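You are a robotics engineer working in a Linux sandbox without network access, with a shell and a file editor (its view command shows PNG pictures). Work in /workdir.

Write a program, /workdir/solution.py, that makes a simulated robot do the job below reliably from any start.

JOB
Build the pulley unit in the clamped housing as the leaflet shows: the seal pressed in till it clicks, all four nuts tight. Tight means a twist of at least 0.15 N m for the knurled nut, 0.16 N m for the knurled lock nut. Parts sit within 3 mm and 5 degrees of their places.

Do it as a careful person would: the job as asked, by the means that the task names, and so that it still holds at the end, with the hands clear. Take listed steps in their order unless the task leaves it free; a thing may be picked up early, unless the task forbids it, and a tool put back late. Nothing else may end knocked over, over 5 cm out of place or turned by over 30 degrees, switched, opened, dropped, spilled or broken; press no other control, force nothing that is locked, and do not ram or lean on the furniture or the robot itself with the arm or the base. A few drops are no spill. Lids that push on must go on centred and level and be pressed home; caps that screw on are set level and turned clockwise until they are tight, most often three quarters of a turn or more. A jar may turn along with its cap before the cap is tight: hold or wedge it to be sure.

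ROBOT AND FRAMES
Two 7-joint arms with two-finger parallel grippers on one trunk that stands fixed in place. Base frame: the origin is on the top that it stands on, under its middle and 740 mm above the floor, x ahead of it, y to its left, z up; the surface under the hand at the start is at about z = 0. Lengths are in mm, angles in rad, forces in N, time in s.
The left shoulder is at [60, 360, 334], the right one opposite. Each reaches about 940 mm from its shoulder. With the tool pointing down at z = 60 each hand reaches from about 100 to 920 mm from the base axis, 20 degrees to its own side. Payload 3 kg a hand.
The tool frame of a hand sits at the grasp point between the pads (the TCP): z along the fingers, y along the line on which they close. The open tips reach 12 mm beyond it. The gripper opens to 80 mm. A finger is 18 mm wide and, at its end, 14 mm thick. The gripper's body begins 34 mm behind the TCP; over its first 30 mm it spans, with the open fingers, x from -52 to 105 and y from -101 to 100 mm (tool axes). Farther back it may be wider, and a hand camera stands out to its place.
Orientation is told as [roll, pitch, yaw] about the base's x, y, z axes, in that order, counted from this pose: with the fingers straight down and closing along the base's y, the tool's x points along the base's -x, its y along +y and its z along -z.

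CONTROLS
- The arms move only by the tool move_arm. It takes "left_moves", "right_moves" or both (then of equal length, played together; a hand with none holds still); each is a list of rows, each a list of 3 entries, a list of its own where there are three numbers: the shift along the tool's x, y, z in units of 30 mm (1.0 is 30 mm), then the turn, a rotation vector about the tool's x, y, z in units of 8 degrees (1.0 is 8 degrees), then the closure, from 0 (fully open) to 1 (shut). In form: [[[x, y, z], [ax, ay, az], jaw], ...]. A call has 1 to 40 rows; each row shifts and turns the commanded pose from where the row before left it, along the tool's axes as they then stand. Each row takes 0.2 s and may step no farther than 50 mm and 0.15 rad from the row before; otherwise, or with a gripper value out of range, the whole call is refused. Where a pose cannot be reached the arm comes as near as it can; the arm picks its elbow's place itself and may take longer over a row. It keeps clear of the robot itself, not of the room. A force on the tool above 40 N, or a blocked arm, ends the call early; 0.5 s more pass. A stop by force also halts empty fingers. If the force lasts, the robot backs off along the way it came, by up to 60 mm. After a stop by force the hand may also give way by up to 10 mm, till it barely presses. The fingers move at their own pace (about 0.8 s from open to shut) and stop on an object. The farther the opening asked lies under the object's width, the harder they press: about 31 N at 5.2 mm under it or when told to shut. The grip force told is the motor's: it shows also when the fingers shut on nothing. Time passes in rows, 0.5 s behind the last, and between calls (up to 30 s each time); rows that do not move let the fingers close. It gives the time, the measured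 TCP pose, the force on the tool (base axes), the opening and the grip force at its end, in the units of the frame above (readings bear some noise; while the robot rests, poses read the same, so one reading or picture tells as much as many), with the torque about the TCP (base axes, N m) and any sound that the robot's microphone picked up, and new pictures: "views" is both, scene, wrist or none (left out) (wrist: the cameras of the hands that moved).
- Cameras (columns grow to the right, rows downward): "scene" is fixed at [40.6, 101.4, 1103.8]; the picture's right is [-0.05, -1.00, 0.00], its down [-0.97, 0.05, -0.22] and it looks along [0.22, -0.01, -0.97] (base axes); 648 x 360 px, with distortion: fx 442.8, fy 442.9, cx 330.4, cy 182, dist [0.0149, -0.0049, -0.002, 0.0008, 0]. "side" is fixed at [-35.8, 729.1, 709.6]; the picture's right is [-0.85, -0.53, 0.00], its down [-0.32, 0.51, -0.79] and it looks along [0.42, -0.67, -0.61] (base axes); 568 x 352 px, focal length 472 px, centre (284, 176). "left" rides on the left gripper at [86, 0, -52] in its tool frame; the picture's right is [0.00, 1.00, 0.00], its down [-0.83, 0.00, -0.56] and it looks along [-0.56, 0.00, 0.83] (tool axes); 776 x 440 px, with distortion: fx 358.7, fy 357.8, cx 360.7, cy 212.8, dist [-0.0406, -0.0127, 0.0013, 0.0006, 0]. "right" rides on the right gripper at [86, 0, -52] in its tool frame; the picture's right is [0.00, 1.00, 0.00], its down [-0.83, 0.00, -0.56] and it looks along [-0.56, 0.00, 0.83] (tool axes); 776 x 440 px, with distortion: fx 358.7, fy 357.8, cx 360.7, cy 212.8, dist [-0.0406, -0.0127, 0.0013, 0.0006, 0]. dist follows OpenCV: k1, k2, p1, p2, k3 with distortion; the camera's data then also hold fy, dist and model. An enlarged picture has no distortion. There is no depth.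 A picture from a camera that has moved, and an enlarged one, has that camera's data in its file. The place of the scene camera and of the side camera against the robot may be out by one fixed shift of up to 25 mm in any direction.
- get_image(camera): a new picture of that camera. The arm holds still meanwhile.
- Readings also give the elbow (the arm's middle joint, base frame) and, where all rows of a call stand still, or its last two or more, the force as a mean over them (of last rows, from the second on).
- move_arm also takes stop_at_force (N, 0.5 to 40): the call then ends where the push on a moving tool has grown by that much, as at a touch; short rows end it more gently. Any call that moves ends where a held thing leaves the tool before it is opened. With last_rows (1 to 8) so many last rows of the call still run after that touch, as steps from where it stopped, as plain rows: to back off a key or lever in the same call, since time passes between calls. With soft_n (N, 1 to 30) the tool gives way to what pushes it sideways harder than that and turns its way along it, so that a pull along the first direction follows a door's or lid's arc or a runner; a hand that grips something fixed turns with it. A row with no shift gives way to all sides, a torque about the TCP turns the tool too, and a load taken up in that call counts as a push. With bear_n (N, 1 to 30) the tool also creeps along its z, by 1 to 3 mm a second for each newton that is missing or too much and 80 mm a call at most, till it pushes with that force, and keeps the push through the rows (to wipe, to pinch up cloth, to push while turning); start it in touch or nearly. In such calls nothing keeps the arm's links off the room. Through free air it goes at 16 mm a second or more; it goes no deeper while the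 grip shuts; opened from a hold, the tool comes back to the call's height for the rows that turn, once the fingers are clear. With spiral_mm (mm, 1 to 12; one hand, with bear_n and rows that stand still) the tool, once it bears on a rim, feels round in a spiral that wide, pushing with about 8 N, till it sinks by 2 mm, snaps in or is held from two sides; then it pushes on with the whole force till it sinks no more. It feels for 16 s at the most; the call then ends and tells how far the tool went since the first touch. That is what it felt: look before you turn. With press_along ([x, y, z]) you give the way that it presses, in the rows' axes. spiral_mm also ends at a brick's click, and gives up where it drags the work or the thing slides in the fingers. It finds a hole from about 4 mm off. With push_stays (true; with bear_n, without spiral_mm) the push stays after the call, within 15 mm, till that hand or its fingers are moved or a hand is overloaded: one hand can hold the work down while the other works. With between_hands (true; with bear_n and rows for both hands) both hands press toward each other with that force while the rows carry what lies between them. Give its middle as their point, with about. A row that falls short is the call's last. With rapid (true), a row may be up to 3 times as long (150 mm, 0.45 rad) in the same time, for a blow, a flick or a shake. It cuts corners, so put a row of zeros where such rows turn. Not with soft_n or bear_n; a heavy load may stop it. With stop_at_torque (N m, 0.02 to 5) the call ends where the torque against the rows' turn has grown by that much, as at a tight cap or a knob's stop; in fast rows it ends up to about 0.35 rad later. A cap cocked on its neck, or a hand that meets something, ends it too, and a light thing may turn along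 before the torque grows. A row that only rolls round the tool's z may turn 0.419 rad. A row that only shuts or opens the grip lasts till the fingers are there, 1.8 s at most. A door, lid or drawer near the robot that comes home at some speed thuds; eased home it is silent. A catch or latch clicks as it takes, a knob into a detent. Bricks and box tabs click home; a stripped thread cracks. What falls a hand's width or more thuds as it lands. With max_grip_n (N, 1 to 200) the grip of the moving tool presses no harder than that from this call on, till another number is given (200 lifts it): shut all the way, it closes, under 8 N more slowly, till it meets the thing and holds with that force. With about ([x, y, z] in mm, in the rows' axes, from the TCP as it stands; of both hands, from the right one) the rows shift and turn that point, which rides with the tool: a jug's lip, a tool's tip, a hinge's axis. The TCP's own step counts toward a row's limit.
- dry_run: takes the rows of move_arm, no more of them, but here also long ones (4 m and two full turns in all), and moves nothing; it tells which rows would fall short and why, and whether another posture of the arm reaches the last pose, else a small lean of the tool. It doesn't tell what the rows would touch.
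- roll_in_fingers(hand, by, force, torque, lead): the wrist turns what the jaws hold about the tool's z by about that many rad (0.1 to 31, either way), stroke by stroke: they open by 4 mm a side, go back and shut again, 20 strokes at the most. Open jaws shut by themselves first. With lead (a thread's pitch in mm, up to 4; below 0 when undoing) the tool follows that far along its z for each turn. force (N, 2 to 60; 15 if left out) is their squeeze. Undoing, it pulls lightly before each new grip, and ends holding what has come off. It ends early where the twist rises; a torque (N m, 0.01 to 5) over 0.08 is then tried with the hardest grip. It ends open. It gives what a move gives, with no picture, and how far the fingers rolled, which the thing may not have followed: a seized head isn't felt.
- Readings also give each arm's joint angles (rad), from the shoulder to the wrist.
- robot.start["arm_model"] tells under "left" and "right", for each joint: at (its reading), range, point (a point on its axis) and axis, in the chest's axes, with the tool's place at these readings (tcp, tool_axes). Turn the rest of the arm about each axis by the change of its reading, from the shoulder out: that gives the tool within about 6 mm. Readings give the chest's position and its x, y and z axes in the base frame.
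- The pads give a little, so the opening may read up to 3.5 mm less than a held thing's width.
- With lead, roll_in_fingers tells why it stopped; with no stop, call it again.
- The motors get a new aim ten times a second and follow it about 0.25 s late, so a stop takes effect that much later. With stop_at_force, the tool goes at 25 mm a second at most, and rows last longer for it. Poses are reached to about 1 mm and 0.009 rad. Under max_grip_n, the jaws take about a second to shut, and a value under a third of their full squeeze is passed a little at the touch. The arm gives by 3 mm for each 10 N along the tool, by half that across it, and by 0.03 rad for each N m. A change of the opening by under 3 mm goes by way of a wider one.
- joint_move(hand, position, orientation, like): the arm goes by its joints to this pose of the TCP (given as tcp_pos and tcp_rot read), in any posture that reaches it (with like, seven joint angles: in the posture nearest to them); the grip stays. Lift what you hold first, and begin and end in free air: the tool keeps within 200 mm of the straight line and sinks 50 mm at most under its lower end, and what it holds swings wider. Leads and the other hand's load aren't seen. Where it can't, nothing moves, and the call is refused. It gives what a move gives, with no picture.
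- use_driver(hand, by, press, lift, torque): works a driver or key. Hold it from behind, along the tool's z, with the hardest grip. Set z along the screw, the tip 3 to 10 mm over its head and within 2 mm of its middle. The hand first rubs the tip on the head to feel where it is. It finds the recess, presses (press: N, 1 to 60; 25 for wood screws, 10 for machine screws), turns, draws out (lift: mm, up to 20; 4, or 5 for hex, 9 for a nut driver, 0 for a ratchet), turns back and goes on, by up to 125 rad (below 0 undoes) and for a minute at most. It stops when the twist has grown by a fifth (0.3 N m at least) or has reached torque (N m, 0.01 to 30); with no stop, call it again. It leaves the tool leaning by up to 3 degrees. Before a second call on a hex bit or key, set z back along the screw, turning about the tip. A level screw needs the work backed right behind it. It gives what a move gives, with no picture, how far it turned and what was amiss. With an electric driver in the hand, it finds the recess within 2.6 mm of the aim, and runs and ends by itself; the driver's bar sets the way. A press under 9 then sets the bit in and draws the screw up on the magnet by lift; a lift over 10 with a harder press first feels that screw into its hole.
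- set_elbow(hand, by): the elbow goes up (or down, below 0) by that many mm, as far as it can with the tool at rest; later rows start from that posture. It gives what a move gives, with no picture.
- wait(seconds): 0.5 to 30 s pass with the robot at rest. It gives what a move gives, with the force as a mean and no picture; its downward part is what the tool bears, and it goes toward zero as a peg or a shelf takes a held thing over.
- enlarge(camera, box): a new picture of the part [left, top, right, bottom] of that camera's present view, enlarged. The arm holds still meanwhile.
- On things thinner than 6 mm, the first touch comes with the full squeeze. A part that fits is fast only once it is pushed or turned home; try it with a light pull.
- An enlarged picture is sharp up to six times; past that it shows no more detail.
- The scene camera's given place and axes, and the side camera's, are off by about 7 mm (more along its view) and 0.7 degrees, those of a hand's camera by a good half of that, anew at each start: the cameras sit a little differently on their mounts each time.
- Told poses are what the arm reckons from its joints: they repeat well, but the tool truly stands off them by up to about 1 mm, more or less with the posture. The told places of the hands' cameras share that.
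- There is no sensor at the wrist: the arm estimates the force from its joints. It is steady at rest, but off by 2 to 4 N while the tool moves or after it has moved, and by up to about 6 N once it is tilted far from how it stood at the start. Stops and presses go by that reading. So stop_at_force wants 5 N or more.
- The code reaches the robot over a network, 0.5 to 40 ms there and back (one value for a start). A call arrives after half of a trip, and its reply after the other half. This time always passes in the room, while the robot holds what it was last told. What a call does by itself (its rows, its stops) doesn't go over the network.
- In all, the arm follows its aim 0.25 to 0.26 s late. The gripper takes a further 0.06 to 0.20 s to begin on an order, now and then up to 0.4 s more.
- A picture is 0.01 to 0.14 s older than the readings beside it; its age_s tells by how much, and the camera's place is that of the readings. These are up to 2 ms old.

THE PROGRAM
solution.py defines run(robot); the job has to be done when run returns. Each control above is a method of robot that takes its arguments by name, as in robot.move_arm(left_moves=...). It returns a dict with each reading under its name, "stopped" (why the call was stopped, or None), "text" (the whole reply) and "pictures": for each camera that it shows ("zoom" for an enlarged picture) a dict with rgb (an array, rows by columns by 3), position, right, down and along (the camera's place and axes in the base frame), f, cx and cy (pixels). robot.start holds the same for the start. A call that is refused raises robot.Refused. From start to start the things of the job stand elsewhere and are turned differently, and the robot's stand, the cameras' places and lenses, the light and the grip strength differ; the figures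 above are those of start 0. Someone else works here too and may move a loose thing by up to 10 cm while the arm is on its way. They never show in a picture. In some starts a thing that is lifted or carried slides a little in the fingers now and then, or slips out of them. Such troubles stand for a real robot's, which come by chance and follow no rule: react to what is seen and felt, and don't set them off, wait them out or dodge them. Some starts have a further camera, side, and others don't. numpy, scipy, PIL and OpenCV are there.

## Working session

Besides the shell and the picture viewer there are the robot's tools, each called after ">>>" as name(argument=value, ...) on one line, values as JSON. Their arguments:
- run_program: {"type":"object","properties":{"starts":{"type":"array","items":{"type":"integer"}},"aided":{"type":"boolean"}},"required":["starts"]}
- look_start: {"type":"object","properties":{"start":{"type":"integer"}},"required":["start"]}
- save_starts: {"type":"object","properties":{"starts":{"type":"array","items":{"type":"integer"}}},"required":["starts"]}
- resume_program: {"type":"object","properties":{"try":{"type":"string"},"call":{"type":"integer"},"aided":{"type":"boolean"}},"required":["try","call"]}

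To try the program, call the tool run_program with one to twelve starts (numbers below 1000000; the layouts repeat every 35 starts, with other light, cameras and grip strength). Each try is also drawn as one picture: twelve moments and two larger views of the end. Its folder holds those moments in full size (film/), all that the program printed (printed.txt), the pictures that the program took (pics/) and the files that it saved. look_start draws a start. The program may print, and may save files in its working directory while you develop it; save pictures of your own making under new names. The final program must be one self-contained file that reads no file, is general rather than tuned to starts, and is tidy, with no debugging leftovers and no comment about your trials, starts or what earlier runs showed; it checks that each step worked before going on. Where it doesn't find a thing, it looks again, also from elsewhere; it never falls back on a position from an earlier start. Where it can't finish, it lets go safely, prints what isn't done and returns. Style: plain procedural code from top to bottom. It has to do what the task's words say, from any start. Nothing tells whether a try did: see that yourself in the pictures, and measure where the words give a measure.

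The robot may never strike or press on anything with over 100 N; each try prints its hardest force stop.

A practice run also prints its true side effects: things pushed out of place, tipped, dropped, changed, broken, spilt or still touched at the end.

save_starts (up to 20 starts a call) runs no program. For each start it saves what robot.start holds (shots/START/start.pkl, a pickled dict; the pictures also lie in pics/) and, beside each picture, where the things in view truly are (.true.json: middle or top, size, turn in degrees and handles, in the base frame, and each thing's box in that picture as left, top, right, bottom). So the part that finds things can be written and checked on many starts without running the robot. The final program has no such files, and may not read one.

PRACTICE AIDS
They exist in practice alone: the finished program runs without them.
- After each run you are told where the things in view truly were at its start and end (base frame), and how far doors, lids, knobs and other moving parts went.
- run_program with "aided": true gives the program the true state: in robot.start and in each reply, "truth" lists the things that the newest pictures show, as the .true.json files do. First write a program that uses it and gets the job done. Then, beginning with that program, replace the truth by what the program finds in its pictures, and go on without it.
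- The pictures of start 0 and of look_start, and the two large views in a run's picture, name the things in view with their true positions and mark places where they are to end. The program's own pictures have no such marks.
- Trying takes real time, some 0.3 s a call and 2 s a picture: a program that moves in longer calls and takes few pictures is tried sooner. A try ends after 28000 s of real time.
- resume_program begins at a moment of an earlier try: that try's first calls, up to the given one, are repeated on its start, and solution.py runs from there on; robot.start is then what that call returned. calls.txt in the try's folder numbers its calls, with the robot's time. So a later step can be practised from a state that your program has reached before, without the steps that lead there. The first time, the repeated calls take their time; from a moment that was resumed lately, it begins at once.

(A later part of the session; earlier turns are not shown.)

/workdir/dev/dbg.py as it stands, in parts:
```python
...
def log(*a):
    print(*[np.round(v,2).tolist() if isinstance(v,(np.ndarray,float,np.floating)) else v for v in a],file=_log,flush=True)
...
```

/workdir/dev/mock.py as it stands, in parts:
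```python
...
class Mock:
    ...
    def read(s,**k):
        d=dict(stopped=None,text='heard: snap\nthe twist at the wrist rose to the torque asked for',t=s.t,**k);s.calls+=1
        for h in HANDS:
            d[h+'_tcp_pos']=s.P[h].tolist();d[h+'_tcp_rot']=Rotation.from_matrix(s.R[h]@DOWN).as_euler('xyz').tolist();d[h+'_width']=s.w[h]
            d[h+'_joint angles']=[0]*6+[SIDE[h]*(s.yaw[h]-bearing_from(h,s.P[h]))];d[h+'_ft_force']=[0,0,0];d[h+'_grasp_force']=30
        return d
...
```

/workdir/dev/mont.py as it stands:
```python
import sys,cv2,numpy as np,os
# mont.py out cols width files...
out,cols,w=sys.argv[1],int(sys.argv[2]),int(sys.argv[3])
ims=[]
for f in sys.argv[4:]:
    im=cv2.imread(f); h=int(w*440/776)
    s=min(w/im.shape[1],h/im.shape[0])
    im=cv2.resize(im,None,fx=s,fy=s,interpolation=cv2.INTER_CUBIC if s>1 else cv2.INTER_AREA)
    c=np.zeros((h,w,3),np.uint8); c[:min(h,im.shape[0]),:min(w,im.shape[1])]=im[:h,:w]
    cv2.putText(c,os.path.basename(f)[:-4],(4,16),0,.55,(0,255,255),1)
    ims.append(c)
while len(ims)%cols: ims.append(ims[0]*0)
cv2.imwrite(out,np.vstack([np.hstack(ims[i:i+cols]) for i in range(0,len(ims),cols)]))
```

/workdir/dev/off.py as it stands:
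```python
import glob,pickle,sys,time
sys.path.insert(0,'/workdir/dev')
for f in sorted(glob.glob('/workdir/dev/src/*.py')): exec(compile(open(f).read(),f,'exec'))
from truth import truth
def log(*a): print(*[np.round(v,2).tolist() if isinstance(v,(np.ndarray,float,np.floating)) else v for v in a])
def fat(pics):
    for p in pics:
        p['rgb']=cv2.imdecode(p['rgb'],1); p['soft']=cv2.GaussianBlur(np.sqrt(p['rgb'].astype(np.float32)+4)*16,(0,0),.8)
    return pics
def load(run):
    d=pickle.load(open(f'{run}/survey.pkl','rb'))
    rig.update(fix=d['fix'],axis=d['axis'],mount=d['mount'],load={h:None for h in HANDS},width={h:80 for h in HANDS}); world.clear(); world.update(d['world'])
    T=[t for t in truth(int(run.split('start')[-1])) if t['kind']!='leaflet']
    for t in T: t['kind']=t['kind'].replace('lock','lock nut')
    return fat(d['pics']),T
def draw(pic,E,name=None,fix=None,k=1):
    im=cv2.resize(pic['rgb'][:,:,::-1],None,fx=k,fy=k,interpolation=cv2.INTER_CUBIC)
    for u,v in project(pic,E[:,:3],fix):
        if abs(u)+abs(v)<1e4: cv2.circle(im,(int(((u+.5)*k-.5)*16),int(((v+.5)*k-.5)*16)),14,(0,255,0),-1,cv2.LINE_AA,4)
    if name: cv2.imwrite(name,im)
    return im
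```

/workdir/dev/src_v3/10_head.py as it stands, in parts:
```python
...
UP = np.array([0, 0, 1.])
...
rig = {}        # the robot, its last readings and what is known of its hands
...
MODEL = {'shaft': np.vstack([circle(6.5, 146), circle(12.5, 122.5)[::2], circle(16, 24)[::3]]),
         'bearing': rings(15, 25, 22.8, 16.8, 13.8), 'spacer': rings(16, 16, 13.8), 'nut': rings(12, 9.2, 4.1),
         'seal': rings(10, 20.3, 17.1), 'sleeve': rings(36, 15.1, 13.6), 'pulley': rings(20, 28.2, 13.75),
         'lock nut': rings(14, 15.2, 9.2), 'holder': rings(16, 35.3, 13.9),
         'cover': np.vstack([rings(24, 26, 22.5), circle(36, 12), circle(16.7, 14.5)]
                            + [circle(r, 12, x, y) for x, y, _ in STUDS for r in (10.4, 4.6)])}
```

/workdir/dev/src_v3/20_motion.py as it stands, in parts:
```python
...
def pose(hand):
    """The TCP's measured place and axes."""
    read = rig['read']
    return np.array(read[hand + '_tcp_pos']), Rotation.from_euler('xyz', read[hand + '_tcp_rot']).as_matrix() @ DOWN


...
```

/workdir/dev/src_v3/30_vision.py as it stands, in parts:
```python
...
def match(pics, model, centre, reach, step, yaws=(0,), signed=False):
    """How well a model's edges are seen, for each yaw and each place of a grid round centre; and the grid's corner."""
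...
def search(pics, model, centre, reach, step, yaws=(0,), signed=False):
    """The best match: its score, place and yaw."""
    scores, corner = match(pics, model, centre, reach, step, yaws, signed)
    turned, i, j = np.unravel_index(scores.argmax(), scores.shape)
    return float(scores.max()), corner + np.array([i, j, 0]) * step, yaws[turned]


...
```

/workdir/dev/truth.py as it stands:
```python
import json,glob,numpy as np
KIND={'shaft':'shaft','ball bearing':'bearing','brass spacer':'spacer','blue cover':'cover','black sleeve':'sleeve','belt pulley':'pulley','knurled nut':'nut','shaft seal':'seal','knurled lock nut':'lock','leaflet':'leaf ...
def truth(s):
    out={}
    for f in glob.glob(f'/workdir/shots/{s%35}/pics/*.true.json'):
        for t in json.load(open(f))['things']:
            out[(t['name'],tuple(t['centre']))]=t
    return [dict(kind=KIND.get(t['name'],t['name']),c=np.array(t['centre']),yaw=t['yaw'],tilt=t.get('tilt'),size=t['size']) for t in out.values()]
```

```bash
cd /workdir; grep -h "in hand" runs/027_*/log.txt | cut -c1-120 | sort -k3,3 | awk '{print}' | head -170 | cut -c9-100
```

```text
bearing 0.72 [-0.37, -0.06, 0.08, 0.75, 0.0] 0.71 y 0.03
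bearing 0.78 [0.15, 0.02, 0.33, 0.22, 0.0] 0.92 y 0.01
bearing 0.78 [1.23, 0.26, 0.76, 0.53, -0.0] 0.84 y 0.58
bearing 0.81 [0.44, 0.04, 0.73, 0.22, -0.0] 0.85 y -0.46
bearing 0.82 [-0.33, 0.65, -0.31, 0.17, -0.0] 0.89 y 0.7
bearing 0.82 [0.07, 0.21, 0.56, 0.19, 0.0] 0.89 y -0.31
bearing 0.82 [0.13, -0.77, 0.6, 0.07, 0.0] 0.87 y -0.21
bearing 0.82 [0.29, -0.5, 0.62, 0.18, -0.0] 0.89 y -0.59
bearing 0.82 [0.85, 0.67, -0.05, 0.08, -0.0] 0.88 y 0.9
bearing 0.83 [-0.39, 0.17, -0.22, 0.2, -0.0] 0.87 y 0.02
bearing 0.83 [0.04, 0.79, 0.7, -0.02, 0.0] 0.91 y 0.77
bearing 0.83 [0.26, -0.54, 0.37, -0.0, 0.0] 0.86 y -0.2
bearing 0.83 [0.51, 0.64, -0.08, 0.15, -0.0] 0.87 y 0.83
bearing 0.85 [-0.53, -0.03, 1.17, 0.02, -0.0] 0.86 y -0.47
bearing 0.86 [1.04, 0.88, 0.6, 0.19, 0.0] 0.93 y 0.27
bearing 0.87 [-0.05, 0.1, -0.05, -0.01, -0.0] 0.89 y -0.16
bearing 0.87 [-0.16, -0.02, 1.43, 0.29, 0.0] 0.9 y -0.34
bearing 0.88 [-0.21, 0.11, 0.22, 0.09, 0.0] 0.94 y -0.24
bearing 0.89 [-0.32, 0.94, 0.16, 0.09, 0.0] 0.96 y 0.85
bearing 0.9 [-0.63, -0.84, 0.12, -0.05, 0.0] 0.96 y -0.55
cover 0.39 [-0.0, -0.06, 0.92, -0.11, 2.0] 0.47 y 0.64
cover 0.42 [0.59, -0.25, 0.86, -0.06, 0.55] 0.52 y -0.05
cover 0.46 [0.42, 0.99, 0.34, 0.14, -0.22] 0.52 y 0.26
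cover 0.49 [0.18, 0.12, 0.12, 0.04, -0.26] 0.53 y -0.34
cover 0.5 [0.11, 0.07, 0.88, 0.26, -0.23] 0.58 y 0.59
cover 0.51 [-0.19, 0.95, 0.12, -0.04, -0.93] 0.51 y 0.72
cover 0.52 [0.21, 0.21, 0.77, -0.08, -3.4] 0.62 y 0.09
cover 0.55 [0.24, 0.38, 0.38, 0.47, 0.05] 0.59 y 0.13
cover 0.56 [-0.9, -0.31, 0.85, 0.29, 0.2] 0.65 y 0.16
cover 0.57 [-0.52, 0.33, -0.12, 0.17, -0.21] 0.65 y 0.48
lock nut 0.76 [-0.21, -0.4, 0.55, 0.34, -0.0] 0.81 y -0.5
lock nut 0.78 [-0.41, 0.76, 0.56, 0.12, 0.0] 0.92 y 0.4
lock nut 0.79 [-1.23, 1.09, 0.3, 0.01, -0.0] 0.78 y 0.72
lock nut 0.79 [0.37, -0.9, 0.82, -0.12, -0.0] 0.85 y -0.66
lock nut 0.8 [-0.14, -0.37, 1.1, 0.1, -0.0] 0.86 y -0.22
lock nut 0.81 [-0.52, 0.53, 0.9, 0.42, -0.0] 0.9 y 0.52
lock nut 0.81 [-1.04, 0.51, 0.05, -0.26, 0.0] 0.91 y 0.38
lock nut 0.84 [-0.5, -0.48, 1.08, 0.13, -0.0] 0.89 y -0.24
lock nut 0.87 [-0.86, 1.02, 1.05, 0.24, -0.0] 0.9 y 0.49
lock nut 0.91 [-0.84, 1.11, 0.38, 0.04, -0.0] 0.89 y 0.95
nut 0.76 [-1.01, 0.25, -0.15, 1.72, 0.0] 0.9 y 0.19
nut 0.77 [-0.41, 1.12, 0.21, 0.59, 0.0] 0.88 y 0.52
nut 0.79 [-0.65, -0.75, 0.29, 1.04, 0.0] 0.92 y -0.47
nut 0.79 [-1.95, 0.11, 1.18, 0.15, -0.0] 0.9 y 0.38
nut 0.8 [-2.02, 0.43, 1.08, 0.13, -0.0] 0.92 y 0.05
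nut 0.81 [-0.59, 0.06, 0.56, -0.34, -0.0] 0.9 y -0.03
nut 0.81 [-0.59, 0.26, 0.21, 0.34, 0.0] 0.92 y 0.75
nut 0.81 [-2.32, 0.63, 1.29, -1.24, -0.0] 0.69 y 0.39
nut 0.81 [-2.41, 0.3, 0.83, -0.15, -0.0] 0.88 y 0.39
nut 0.82 [-0.73, -0.04, 0.25, -0.05, 0.0] 0.92 y 0.29
nut 0.83 [-1.62, -0.08, 0.99, -0.15, -0.0] 0.9 y -0.58
nut 0.84 [-0.1, -1.11, 1.4, -0.7, -0.0] 0.62 y -0.53
nut 0.84 [-1.47, 0.81, 0.24, -0.12, 0.0] 0.98 y 0.47
nut 0.84 [0.02, -1.18, 0.85, -0.5, -0.0] 0.87 y -0.58
nut 0.84 [0.15, -0.31, 1.12, 0.16, -0.0] 0.94 y -0.61
nut 0.84 [0.62, -1.06, 0.36, -0.14, -0.0] 0.69 y -0.72
nut 0.87 [-0.11, -0.57, 0.83, -0.09, -0.0] 0.94 y -0.26
nut 0.87 [-0.33, -0.59, 0.37, -0.08, -0.0] 0.96 y -0.38
nut 0.87 [-0.72, 0.91, 0.65, 0.02, -0.0] 0.88 y 0.5
nut 0.88 [-0.98, -0.51, 0.17, -1.0, -0.0] 0.88 y -0.42
nut 0.88 [-1.58, -0.1, 0.31, 0.27, -0.0] 0.98 y -0.24
nut 0.89 [-2.54, -0.04, 1.85, -1.58, -0.0] 0.56 y -0.09
nut 0.9 [-0.33, -0.14, 0.54, 0.2, 0.0] 1.0 y -0.32
nut 0.9 [0.09, 0.39, 0.4, 0.74, 0.0] 0.94 y 0.47
nut 0.95 [-3.9, -0.22, 1.53, -1.71, -0.0] 0.65 y 0.0
nut 0.97 [0.47, -0.32, 0.2, 0.26, 0.0] 1.0 y -0.37
nut 0.98 [-0.33, 0.01, -0.1, 0.25, -0.0] 1.0 y 0.14
nut 0.98 [-0.81, -0.71, 0.02, 0.31, -0.0] 1.0 y -0.41
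nut 0.98 [-1.21, -0.57, 0.62, 0.49, 0.0] 1.0 y -0.51
nut 0.99 [-1.02, -0.95, -0.24, 0.43, 0.0] 1.0 y -0.76
pulley 0.39 [-0.01, 0.07, 0.6, 0.08, 0.0] 0.43 y 0.39
pulley 0.54 [-0.21, 0.26, 0.63, 0.26, 0.0] 0.69 y -0.39
pulley 0.59 [-0.23, -0.68, 0.9, 0.2, -0.0] 0.71 y -0.32
pulley 0.61 [-0.08, -0.07, 0.81, 0.01, -0.0] 0.77 y -0.38
pulley 0.61 [-0.25, 0.78, -0.63, 0.26, -0.0] 0.72 y 0.42
pulley 0.62 [-0.35, 0.42, 0.62, -0.03, -0.0] 0.75 y 0.37
pulley 0.64 [0.28, -0.56, 0.62, 0.29, -0.0] 0.77 y -0.39
pulley 0.73 [-0.42, 1.34, 6.28, -0.44, 0.0] 0.9 y 1.04
pulley 0.81 [-0.36, -0.61, 0.28, 0.05, 0.0] 0.85 y -0.53
pulley 0.84 [0.65, 0.76, 0.3, 0.17, 0.0] 0.94 y 0.51
seal 0.71 [0.75, -0.13, 0.61, 0.04, 0.0] 0.87 y -0.5
seal 0.78 [-0.42, -1.29, 0.8, -0.16, 0.0] 0.87 y -0.62
seal 0.79 [-1.44, 0.21, 1.08, 0.16, -0.0] 0.83 y 0.26
seal 0.8 [-0.49, 0.74, 0.02, -0.14, 0.0] 0.83 y 0.7
seal 0.8 [-0.92, -0.19, -0.01, 0.07, 0.0] 0.85 y -0.02
seal 0.82 [-0.64, -0.82, 1.35, 0.02, -0.0] 0.79 y -0.36
seal 0.83 [-0.61, 0.74, 0.43, -0.01, 0.0] 0.93 y 0.39
seal 0.84 [-0.24, 0.0, 0.62, 0.01, 0.0] 0.92 y 0.36
seal 0.84 [-0.29, 0.21, 0.43, -0.14, 0.0] 0.89 y 0.34
seal 0.87 [-1.44, 0.45, 0.73, 0.46, -0.0] 0.91 y 0.41
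shaft 0.26 [-0.33, 0.44, 2.83, -1.43, -0.0] 0.37 y -0.05
shaft 0.27 [-0.39, 0.74, 1.44, -0.84, -0.0] 0.38 y 0.36
shaft 0.27 [0.6, -0.34, 1.41, 1.94, -0.0] 0.4 y -1.0
shaft 0.29 [2.44, -0.26, 0.18, -4.35, 0.0] 0.44 y -0.3
shaft 0.3 [0.22, 0.27, 1.73, -2.42, 0.0] 0.44 y 0.18
shaft 0.32 [-2.28, -0.11, 2.96, -4.05, 0.0] 0.51 y -0.56
shaft 0.34 [0.86, -0.28, 0.44, 0.24, 0.0] 0.44 y 0.49
shaft 0.35 [-2.05, 1.64, 2.75, -3.97, -0.0] 0.55 y 1.34
shaft 0.35 [-3.4, -0.34, 2.72, -1.61, -0.0] 0.51 y 0.54
shaft 0.35 [3.75, -1.14, 7.22, -3.23, -0.0] 0.42 y -0.18
shaft 0.4 [-1.76, 0.02, 3.24, -0.46, 0.0] 0.49 y -0.34
shaft 0.45 [0.38, -0.23, 0.27, 0.82, 0.0] 0.53 y -0.18
sleeve 0.75 [-0.96, 0.05, 0.15, 0.29, 0.0] 0.8 y 0.08
sleeve 0.76 [-0.88, 0.16, 0.57, 0.51, 0.0] 0.81 y -0.37
sleeve 0.76 [-1.65, 0.71, -0.02, 0.04, 0.0] 0.9 y 0.45
sleeve 0.78 [-1.2, -0.4, 1.53, 0.39, 0.0] 0.88 y -0.59
sleeve 0.79 [-0.61, -0.64, 1.3, 0.43, -0.0] 0.81 y -0.86
sleeve 0.8 [-1.04, 0.51, 1.52, 0.07, -0.0] 0.87 y 0.22
sleeve 0.8 [-1.16, 1.14, 0.99, 0.04, -0.0] 0.86 y 0.22
sleeve 0.8 [-1.72, -0.12, 0.96, 0.04, -0.0] 0.88 y 0.08
sleeve 0.84 [-1.7, -0.05, 0.25, 0.17, 0.0] 0.93 y -0.22
sleeve 0.85 [-0.93, 0.76, 0.85, 0.1, -0.0] 0.92 y 0.57
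spacer 0.78 [1.39, -0.34, 1.12, -0.02, -0.0] 0.86 y -0.6
spacer 0.8 [0.02, -0.22, -0.31, 0.07, -0.0] 0.89 y -0.21
spacer 0.8 [0.64, 0.99, 0.13, 0.1, 0.0] 0.88 y 0.88
spacer 0.81 [-0.52, 0.42, 0.85, 0.04, -0.0] 0.92 y -0.31
spacer 0.81 [0.66, 0.25, 1.6, -0.47, 0.0] 0.91 y 0.43
spacer 0.82 [0.41, -0.42, 0.84, -0.28, 0.0] 0.91 y -0.33
spacer 0.84 [0.3, -0.06, 0.19, 0.22, 0.0] 0.93 y 0.44
spacer 0.86 [0.32, 0.83, 0.14, 0.06, 0.0] 0.94 y 0.29
spacer 0.89 [0.27, 0.03, 0.06, 0.26, 0.0] 0.92 y -0.21
spacer 0.9 [-1.49, -0.17, -0.16, -0.06, 0.0] 0.92 y -0.32
```

```bash
cd /workdir; python - <<'E'
import re,glob,ast
n=0
for f in sorted(glob.glob('runs/*/log.txt')):
    for l in open(f):
        m=re.match(r'in hand (.+?) ([\d.]+) (\[.*?\]) ([\d.]+)',l)
        if m:
            x=ast.literal_eval(m[3]); n+=1
            if m[1]!='shaft' and (abs(x[2])>2.2 or abs(x[0])>2.6 or abs(x[3])>3 or abs(x[4])>4 or float(m[2])<.36): print(f[5:-8],l.strip())
print(n)
E
grep -l "in hand" runs/*/log.txt | wc -l; grep -h "in hand" runs/02[0-4]*/log.txt | head -5
```

```text
023_start36 in hand bearing 0.88 [-0.31, 0.96, 5.14, -0.94, 0.0] 0.94 y 0.75
024_start73 in hand cover 0.46 [-0.34, 0.24, 1.54, -25.15, -0.97] 0.6 y 0.52
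024_start73 in hand nut 0.82 [-2.67, 1.17, 1.31, 0.31, -0.0] 0.88 y 0.6
024_start73 in hand nut 0.82 [-2.75, 0.58, 1.44, 0.12, -0.0] 0.9 y 0.36
024_start81 in hand nut 0.69 [-1.09, 0.9, 4.21, -1.81, -0.0] 0.83 y 0.82
024_start88 in hand nut 0.78 [-2.55, -0.29, 2.74, -0.66, -0.0] 0.63 y 0.35
024_start88 in hand sleeve 0.75 [-2.62, 0.28, 1.92, -19.25, 0.0] 0.49 y 0.3
024_start89 in hand cover 0.35 [-0.54, 1.18, 6.12, 0.89, 3.4] 0.54 y 0.57
024_start90 in hand nut 0.79 [0.22, -0.76, 2.65, -0.02, -0.0] 0.9 y -0.66
024_start94 in hand nut 0.85 [-1.17, -0.34, 2.69, -0.04, -0.0] 0.85 y -0.66
027_start118 in hand pulley 0.73 [-0.42, 1.34, 6.28, -0.44, 0.0] 0.9 y 1.04
027_start132 in hand nut 0.95 [-3.9, -0.22, 1.53, -1.71, -0.0] 0.65 y 0.0
264
26
in hand shaft 0.31 [-4.83, 1.17, 1.7, 4.13, -0.0] 0.37 y 0.81
in hand bearing 0.88 [-0.31, 0.96, 5.14, -0.94, 0.0] 0.94 y 0.75
in hand spacer 0.83 [0.29, 0.86, 0.69, 0.17, 0.0] 0.95 y 0.62
in hand shaft 0.38 [5.16, 0.64, 4.8, -8.31, -0.0] 0.53 y 0.91
in hand bearing 0.84 [-0.43, -0.82, 0.93, 0.07, -0.0] 0.94 y -0.64
```

```bash
cd /workdir; for a in "024_start73 cover" "024_start88 sleeve"; do set -- $a; echo == $a; grep -n -B12 -A9 "in hand $2" runs/$1/log.txt | grep -v "pic$" | cut -c1-170; done; ls runs/024_start73 | grep hand.jpg; ls runs/024_start88 | grep hand.jpg
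```

```text
== 024_start73 cover
169-grasp cover right [197.25, -292.25, 29.99, 0.46, 0.68] 19.0 [28.54] 0
170-    #132 223 move r [235.0, -274.4, 106.6, 0.46, 0.67] F[-1.9, -1.1, 0.1] w80.0/0.0
172-locate cover 0.81 [197.85, -292.44, -0.94, -36.28] 0.89 [0.6, -0.19, -0.94]
173-    #134 226 move r [212.5, -285.7, 71.4, 0.46, 0.68] F[-1.6, -0.3, 0.4] w68.1/0.0
174-    #135 228 move r [197.6, -292.1, 52.5, 0.46, 0.68] F[-1.1, 0.8, -2.6] w68.1/0.1
175-    #136 229 move r [198.1, -292.6, 29.4, 0.45, 0.68] F[0.3, -0.6, 1.2] w68.1/0.1
176-    #137 231 move r [198.2, -292.5, 29.4, 0.45, 0.68] F[0.5, -0.7, 1.6] w51.3/30.0
177-    #138 232 move r [196.8, -292.6, 52.0, 0.46, 0.67] F[-0.9, 0.3, -1.3] w51.3/29.7
178-carry [314.85, -125.56, 169.4, 0.82, 0.68] [39.5]
179-    #139 235 move r [316.6, -126.3, 204.6, 0.81, 0.68] F[0.4, 0.0, 0.3] w51.3/29.8
181:in hand cover 0.46 [-0.34, 0.24, 1.54, -25.15, -0.97] 0.6 y 0.52
182-    #141 246 move r [316.1, -123.8, 205.4, 0.83, 0.93] F[-0.6, -0.9, -2.0] w51.3/29.7
183-    #142 247 move r [316.8, -124.0, 193.2, 0.82, 0.93] F[-0.5, -1.8, -1.4] w51.3/29.3
184-    #143 251 move r [317.3, -124.0, 126.7, 0.82, 0.93] F[-0.8, -0.1, -2.0] w51.3/30.0
185-    #144 252 move r [317.1, -123.0, 126.6, 0.82, 0.93] F[0.1, -0.4, -1.4] w68.3/0.3
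186-    #145 253 move r [317.3, -123.6, 195.7, 0.82, 0.92] F[-0.5, 0.2, -1.3] w68.3/0.1
187-    #146 256 move r [335.0, -104.0, 200.3, 0.82, 0.0] F[0.7, 0.8, 1.3] w80.0/0.0
189-height cover 82 0.53
190-grasp nut right [414.75, -247.25, 15.0, 0.01, 0.0] -6.92 [19.04] 0
== 024_start88 sleeve
457-grasp sleeve right [185.25, -433.25, 38.92, -0.73, 0.75] 22.4 [89.24] 2
458-    #372 849 move r [220.2, -465.0, 110.4, -0.73, 0.75] F[-0.2, -2.8, 0.7] w80.0/0.1
460-locate sleeve 0.95 [183.73, -434.57, 0.2, -0.0] 0.67 [-1.52, -1.32, 0.2]
461-    #374 850 move r [195.6, -446.6, 79.2, -0.73, 0.75] F[0.2, -2.1, 1.2] w47.0/0.0
462-    #375 852 move r [183.8, -434.2, 60.9, -0.73, 0.75] F[-0.7, -3.6, 1.2] w47.0/0.1
463-    #376 854 move r [183.2, -434.2, 39.1, -0.73, 0.75] F[-0.7, -2.7, 1.2] w47.0/0.0
464-    #377 855 move r [183.3, -434.2, 39.1, -0.73, 0.75] F[-0.5, -2.4, 1.5] w30.1/38.1
465-    #378 856 move r [184.2, -434.9, 60.6, -0.73, 0.76] F[0.5, -2.8, -0.8] w30.1/38.1
466-carry [314.09, -126.57, 179.1, 0.84, 0.75] [46.76]
467-    #379 862 move r [313.7, -127.5, 214.3, 0.84, 0.75] F[2.5, -2.1, 2.0] w30.1/38.2
469:in hand sleeve 0.75 [-2.62, 0.28, 1.92, -19.25, 0.0] 0.49 y 0.3
470-    #381 864 move r [314.9, -125.8, 218.3, 0.84, 0.94] F[3.6, -2.5, 1.1] w30.1/38.2
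471-    #382 866 move r [314.4, -126.7, 205.4, 0.84, 0.94] F[2.5, -2.7, 2.5] w30.1/38.1
472-    #383 868 move r [315.5, -126.3, 176.5, 0.84, 0.94] F[2.6, -3.3, 2.2] w30.1/37.4 stopped in row 8 (right hand): the force on the tool changed by as much as was ask
473-    #384 872 move r [316.1, -124.8, 155.8, 0.82, 0.92] F[3.7, -2.2, -3.3] w30.1/38.0 the right tool went since the first touch: [0.3, 0.8, -17.2] stopped in row 2 (ri
474-    #385 874 move r [316.2, -124.9, 155.8, 0.83, 0.92] F[3.2, -3.1, 1.8] w47.4/0.0
475-    #386 875 move r [316.3, -125.2, 196.0, 0.83, 0.92] F[2.5, -3.0, 0.4] w47.4/0.1
476-    #387 878 move r [334.5, -103.6, 200.0, 0.83, 0.0] F[-0.2, -2.1, -0.9] w80.0/0.1
478-height sleeve 87.5 0.52
0074_hand.jpg
0091_hand.jpg
0107_hand.jpg
0124_hand.jpg
0140_hand.jpg
0156_hand.jpg
0191_hand.jpg
0223_hand.jpg
0257_hand.jpg
0280_hand.jpg
0297_hand.jpg
0314_hand.jpg
0074_hand.jpg
0092_hand.jpg
0109_hand.jpg
0175_hand.jpg
0192_hand.jpg
0208_hand.jpg
0240_hand.jpg
0273_hand.jpg
0306_hand.jpg
0380_hand.jpg
0398_hand.jpg
0415_hand.jpg
```

```bash
cd /workdir; python dev/mont.py tmp/m1.jpg 2 640 runs/024_start73/0140_hand.jpg runs/024_start88/0380_hand.jpg runs/024_start89/$(ls runs/024_start89 | grep hand.jpg | sed -n 5p) runs/027_start118/$(ls runs/027_start118 | grep hand.jpg | tail -2 | head -1); grep -c "in hand" runs/02[3-7]*/log.txt | tr '\n' ' '; grep -h "^grasp" runs/02[3-7]*/log.txt | python -c "
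import sys,re,ast,collections
c=collections.Counter()
for l in sys.stdin:
    m=re.match(r'grasp (.+?) (left|right) (\[.*?\])',l); p=ast.literal_eval(m[3])[4]
    c[(m[1],abs(p)>.3)]+=1
print(sorted(c.items()))"
```

```text
runs/023_start36/log.txt:3 runs/023_start43/log.txt:12 runs/023_start46/log.txt:0 runs/024_start103/log.txt:7 runs/024_start104/log.txt:12 runs/024_start71/log.txt:12 runs/024_start73/log.txt:12 runs/024_start77/log.txt:12 runs/024_start81/log.txt:9 runs/024_start83/log.txt:11 runs/024_start88/log.txt:12 runs/024_start89/log.txt:13 runs/024_start90/log.txt:12 runs/024_start92/log.txt:3 runs/024_start94/log.txt:12 runs/025_start12/log.txt:0 runs/026_start90/log.txt:0 runs/027_start107/log.txt:12 runs/027_start109/log.txt:12 runs/027_start110/log.txt:12 runs/027_start116/log.txt:12 runs/027_start117/log.txt:12 runs/027_start118/log.txt:12 runs/027_start123/log.txt:1 runs/027_start124/log.txt:12 runs/027_start127/log.txt:12 runs/027_start132/log.txt:12 runs/027_start138/log.txt:1 runs/027_start139/log.txt:12 [(('bearing', False), 49), (('bearing', True), 3), (('cover', False), 18), (('cover', True), 7), (('lock nut', False), 19), (('lock nut', True), 1), (('nut', False), 59), (('nut', True), 13), (('pulley', False), 20), (('pulley', True), 3), (('seal', False), 20), (('seal', True), 1), (('shaft', False), 32), (('shaft', True), 4), (('sleeve', False), 17), (('sleeve', True), 5), (('spacer', False), 26)]
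```

View /workdir/tmp/m1.jpg

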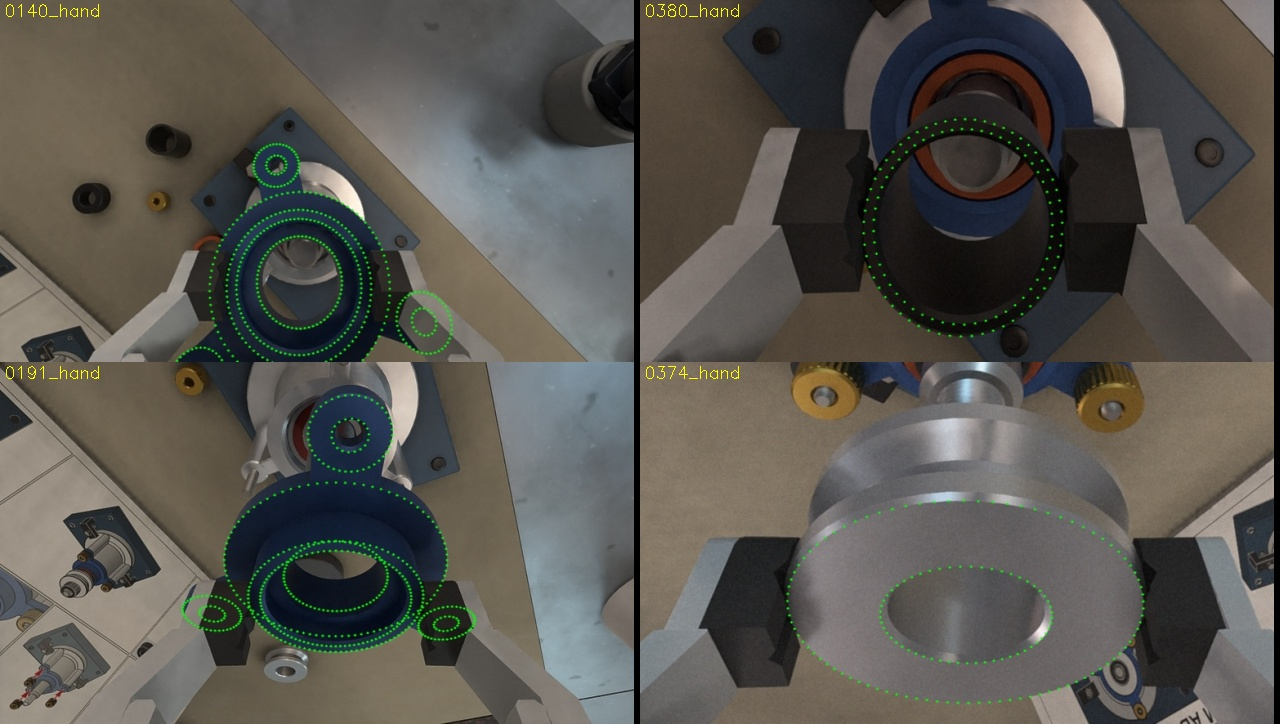

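```bash
cd /workdir; python - <<'E'
import re,glob
for f in sorted(glob.glob('runs/027*/log.txt')):
    out=[];cur='';g=0
    for l in open(f):
        m=re.search(r' w[\d.]+/([\d.]+)',l)
        if m and float(m[1])>5: g=float(m[1])
        if re.match(r'    #\d+ \d+ roll',l):
            r=re.search(r'rolled (?:by )?([\d.-]+)',l)
            cur+=('T' if 'torque asked for' in l else '.')+(r[1] if r else '?')+' '
        if l.startswith('height') and cur: out.append(cur+'h'+l.split()[-2]);cur=''
    print(f[5:-8],g); [print('    ',o) for o in out]
E
grep -h " roll " runs/027_start117/log.txt | head -5 | cut -c1-420;  grep -h " roll " runs/027_start117/log.txt | grep "asked for" | head -2 | cut -c1-420; grep -h "out of reach" runs/027*/log.txt | cut -c1-400
```

```text
027_start107 23.3
     T? h0
     T? h0
     T? h0
     .? T? h0.0
027_start109 36.0
     T? h-1
     T? h-1
     T? h0
     .? T? h0.0
027_start110 28.1
     T? h-1
     T? h0
     T? h0
     .? T? h0.0
027_start116 40.7
     T? h-1
     T? h-1
     T? h0
     .? T? h0.0
027_start117 28.6
     .? .? .? .? .? .? .? .? .? .? .? .? T? h-1
     T? h-1
     T? h-1
     .? T? h0.0
027_start118 29.2
     .? .? T? h0
     .? .? T? h-1
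     T? h0
     .? .? T? h1.0
027_start123 30.8
027_start124 23.9
     T? h-1
     .? .? .? .? .? .? .? .? .? .? .? .? .? .? .? .? .? T? h-1
     .? .? .? T? h0
     .? T? h0.0
027_start127 30.2
     .? T? h-1
     T? h-1
     T? h0
     .? T? h0.0
027_start132 39.1
     T? h-1
     T? h-1
     T? h0
     .? T? h0.0
027_start138 26.2
027_start139 37.7
     T? h-1
     T? h-1
     T? h0
     .? T? h0.0
    #240 568 roll r [363.9, 23.6, 111.2, 0.19, 0.0] F[-0.2, 0.9, -1.9] w31.0/0.0 fingers rolled: 0.995 strokes: 2
    #242 586 roll r [365.7, 24.1, 112.7, 0.22, 0.0] F[-1.0, 1.7, -1.6] w30.8/0.1 fingers rolled: 0.995 strokes: 2
    #244 602 roll r [365.4, 24.0, 111.1, 0.22, 0.0] F[-0.6, 0.3, -0.9] w31.0/0.0 fingers rolled: 0.995 strokes: 2
    #246 619 roll r [364.5, 24.3, 111.5, -0.25, 0.0] F[0.5, 1.8, -1.1] w30.1/0.2 fingers rolled: 0.995 strokes: 2
    #248 637 roll r [365.3, 25.0, 110.8, 0.21, 0.0] F[-0.9, 1.2, -2.2] w30.1/0.1 fingers rolled: 0.995 strokes: 2
    #264 763 roll r [364.5, 23.7, 110.3, 0.64, 0.0] F[-1.0, 2.6, -2.2] w30.1/0.2 fingers rolled: 0.541 strokes: 2 stopped: the twist at the wrist rose to the torque asked for
    #305 951 roll r [289.6, 67.6, 111.9, 2.79, 0.0] F[-1.2, 0.6, 0.2] w29.3/0.0 fingers rolled: 0.035 strokes: 2 stopped: the twist at the wrist rose to the torque asked for
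    #344 1011 move r [306.0, -114.8, 202.5, 1.53, 0.4] F[-2.4, 0.3, -1.9] w35.6/0.1 right hand out of reach, approached as far as the arm can: row 9 (row 9: the arm would meet the robot's body; short by 2.0 mm and 0.122 rad)
    #231 679 move r [253.9, -244.9, 51.9, 0.54, 0.3] F[0.2, 1.1, 0.0] w32.7/0.1 right hand out of reach, approached as far as the arm can: row 12 (row 12: the arm would meet the robot's body; short by 3.0 mm and 0.0 rad)
```

```bash
cd /workdir; ls runs/*/*_hand.pkl | sed 's#/[0-9]*_hand.pkl##' | uniq -c; cat tmp/l3.py | head -30; ls dev tmp | head -100
```

```text
      7 runs/024_start103
     12 runs/024_start104
     12 runs/024_start71
     12 runs/024_start73
     12 runs/024_start77
      9 runs/024_start81
     11 runs/024_start83
     12 runs/024_start88
     13 runs/024_start89
     12 runs/024_start90
      3 runs/024_start92
     12 runs/024_start94
     12 runs/027_start107
     12 runs/027_start109
     12 runs/027_start110
     12 runs/027_start116
     12 runs/027_start117
     12 runs/027_start118
      1 runs/027_start123
     12 runs/027_start124
     12 runs/027_start127
     12 runs/027_start132
      1 runs/027_start138
     12 runs/027_start139
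exec(open('/workdir/dev/off.py').read())
keep=lambda v:0
for f in sys.argv[1:]:
    d=pickle.load(open(f,'rb'));rig.update(fix=d['fix'],axis=d['axis'],mount=d['mount']);world.clear();world.update(d['world'])
    pics=fat(d['pics']);views=[pics[i:i+4] for i in range(0,len(pics),4)]
    t0=time.time();find_parts(views);print(f,round(time.time()-t0),[k for k in SIZE if missing(k)])
dev:
base.py
core.py
dbg.py
fitdev.py
io_.py
last.sh
mk.sh
mock.py
mock_stubs.py
mont.py
odd.py
off.py
seg.sh
show.sh
src
src_v1
src_v2
src_v3
truth.py
turns.py

tmp:
a.png
a.py
b.png
b.py
cand36.pkl
cand37.pkl
cand39.pkl
cand40.pkl
cand41.pkl
cand42.pkl
cand44.pkl
cand45.pkl
cand47.pkl
cand49.pkl
cand52.pkl
cand57.pkl
exp.py
h.py
h6.pkl
h7.pkl
housings.pkl
l.py
l2.py
l3.py
l4.py
ly.png
ly_lyi.png
ly_sur.png
m.png
m0
m0.png
m1
m1.jpg
m18.png
m27.png
m9.png
p.py
p2.py
s.png
t.png
t.py
t2.py
t3.py
t4.py
```

```bash
cd /workdir; cat dev/off.py; cat > tmp/sl.py <<'E'
exec(open('/workdir/dev/off.py').read())
import glob
for f in sorted(glob.glob('/workdir/runs/*/*_hand.pkl')):
    d=pickle.load(open(f,'rb'));rig.update(d['rig']);rig['read']=d['read'];hand=d['hand']
    load=rig['load'][hand]
    if load['kind']=='shaft': continue
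    pic=fat([d['pic']])[0];at,R=pose(hand);model=MODEL[load['kind']];base=at+R@load['at']
    out=[]
    for reach in(.9,1.5):
        s,z=max((search([pic],model,base+z*UP,reach,.25)[0],z) for z in np.arange(-12,3));out+=[round(s,2),int(z)]
    p=rig['read'][hand+'_tcp_rot'][1]
    print(f[14:-9],load['kind'],round(p,2),*out,sep='|')
E
python tmp/sl.py > tmp/sl.txt; python - <<'E'
import collections,numpy as np
R=[l.strip().split('|') for l in open('/workdir/tmp/sl.txt')]
for r in R:
    if abs(int(r[4]))>=3 or abs(int(r[6]))>=3 or float(r[5])<.33: print(r)
for k in set(r[1] for r in R):
    a=np.array([[float(v) for v in r[3:]] for r in R if r[1]==k]);print(k,len(a),a.mean(0).round(2),a.std(0).round(2),a.min(0))
E
```

```text
import glob,pickle,sys,time
sys.path.insert(0,'/workdir/dev')
for f in sorted(glob.glob('/workdir/dev/src/*.py')): exec(compile(open(f).read(),f,'exec'))
from truth import truth
def log(*a): print(*[np.round(v,2).tolist() if isinstance(v,(np.ndarray,float,np.floating)) else v for v in a])
def fat(pics):
    for p in pics:
        p['rgb']=cv2.imdecode(p['rgb'],1); p['soft']=cv2.GaussianBlur(np.sqrt(p['rgb'].astype(np.float32)+4)*16,(0,0),.8)
    return pics
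def load(run):
    d=pickle.load(open(f'{run}/survey.pkl','rb'))
    rig.update(fix=d['fix'],axis=d['axis'],mount=d['mount'],load={h:None for h in HANDS},width={h:80 for h in HANDS}); world.clear(); world.update(d['world'])
    T=[t for t in truth(int(run.split('start')[-1])) if t['kind']!='leaflet']
    for t in T: t['kind']=t['kind'].replace('lock','lock nut')
    return fat(d['pics']),T
def draw(pic,E,name=None,fix=None,k=1):
    im=cv2.resize(pic['rgb'][:,:,::-1],None,fx=k,fy=k,interpolation=cv2.INTER_CUBIC)
    for u,v in project(pic,E[:,:3],fix):
        if abs(u)+abs(v)<1e4: cv2.circle(im,(int(((u+.5)*k-.5)*16),int(((v+.5)*k-.5)*16)),14,(0,255,0),-1,cv2.LINE_AA,4)
    if name: cv2.imwrite(name,im)
    return im
['024_start73/0140', 'cover', '0.68', '0.31', '-4', '0.31', '-4']
['024_start81/0257', 'nut', '-0.0', '0.67', '-3', '0.78', '-3']
['024_start89/0191', 'cover', '0.0', '0.42', '-6', '0.43', '-6']
['024_start90/0248', 'nut', '-0.01', '0.78', '-3', '0.8', '-3']
['024_start94/0188', 'nut', '-0.01', '0.9', '-2', '0.91', '-3']
['027_start118/0374', 'pulley', '0.0', '0.62', '-6', '0.7', '-6']
spacer 22 [ 0.8  -0.68  0.84 -0.55] [0.1  0.82 0.05 0.58] [ 0.46 -2.    0.67 -2.  ]
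seal 20 [ 0.78 -0.55  0.82 -0.8 ] [0.08 0.5  0.05 0.51] [ 0.57 -1.    0.66 -2.  ]
lock nut 18 [ 0.78 -0.72  0.81 -0.94] [0.05 0.45 0.04 0.52] [ 0.65 -1.    0.75 -2.  ]
cover 22 [ 0.48 -0.95  0.49 -0.95] [0.07 1.4  0.06 1.4 ] [ 0.31 -6.    0.31 -6.  ]
nut 62 [ 0.81 -0.13  0.84 -0.56] [0.09 0.94 0.07 1.01] [ 0.57 -3.    0.69 -3.  ]
bearing 43 [ 0.83 -0.58  0.84 -0.58] [0.04 0.58 0.04 0.58] [ 0.73 -2.    0.73 -2.  ]
sleeve 19 [ 0.76 -0.63  0.79 -0.95] [0.05 0.67 0.03 0.39] [ 0.67 -2.    0.75 -2.  ]
pulley 19 [ 0.64 -0.63  0.66 -0.63] [0.11 1.38 0.1  1.38] [ 0.37 -6.    0.41 -6.  ]
```

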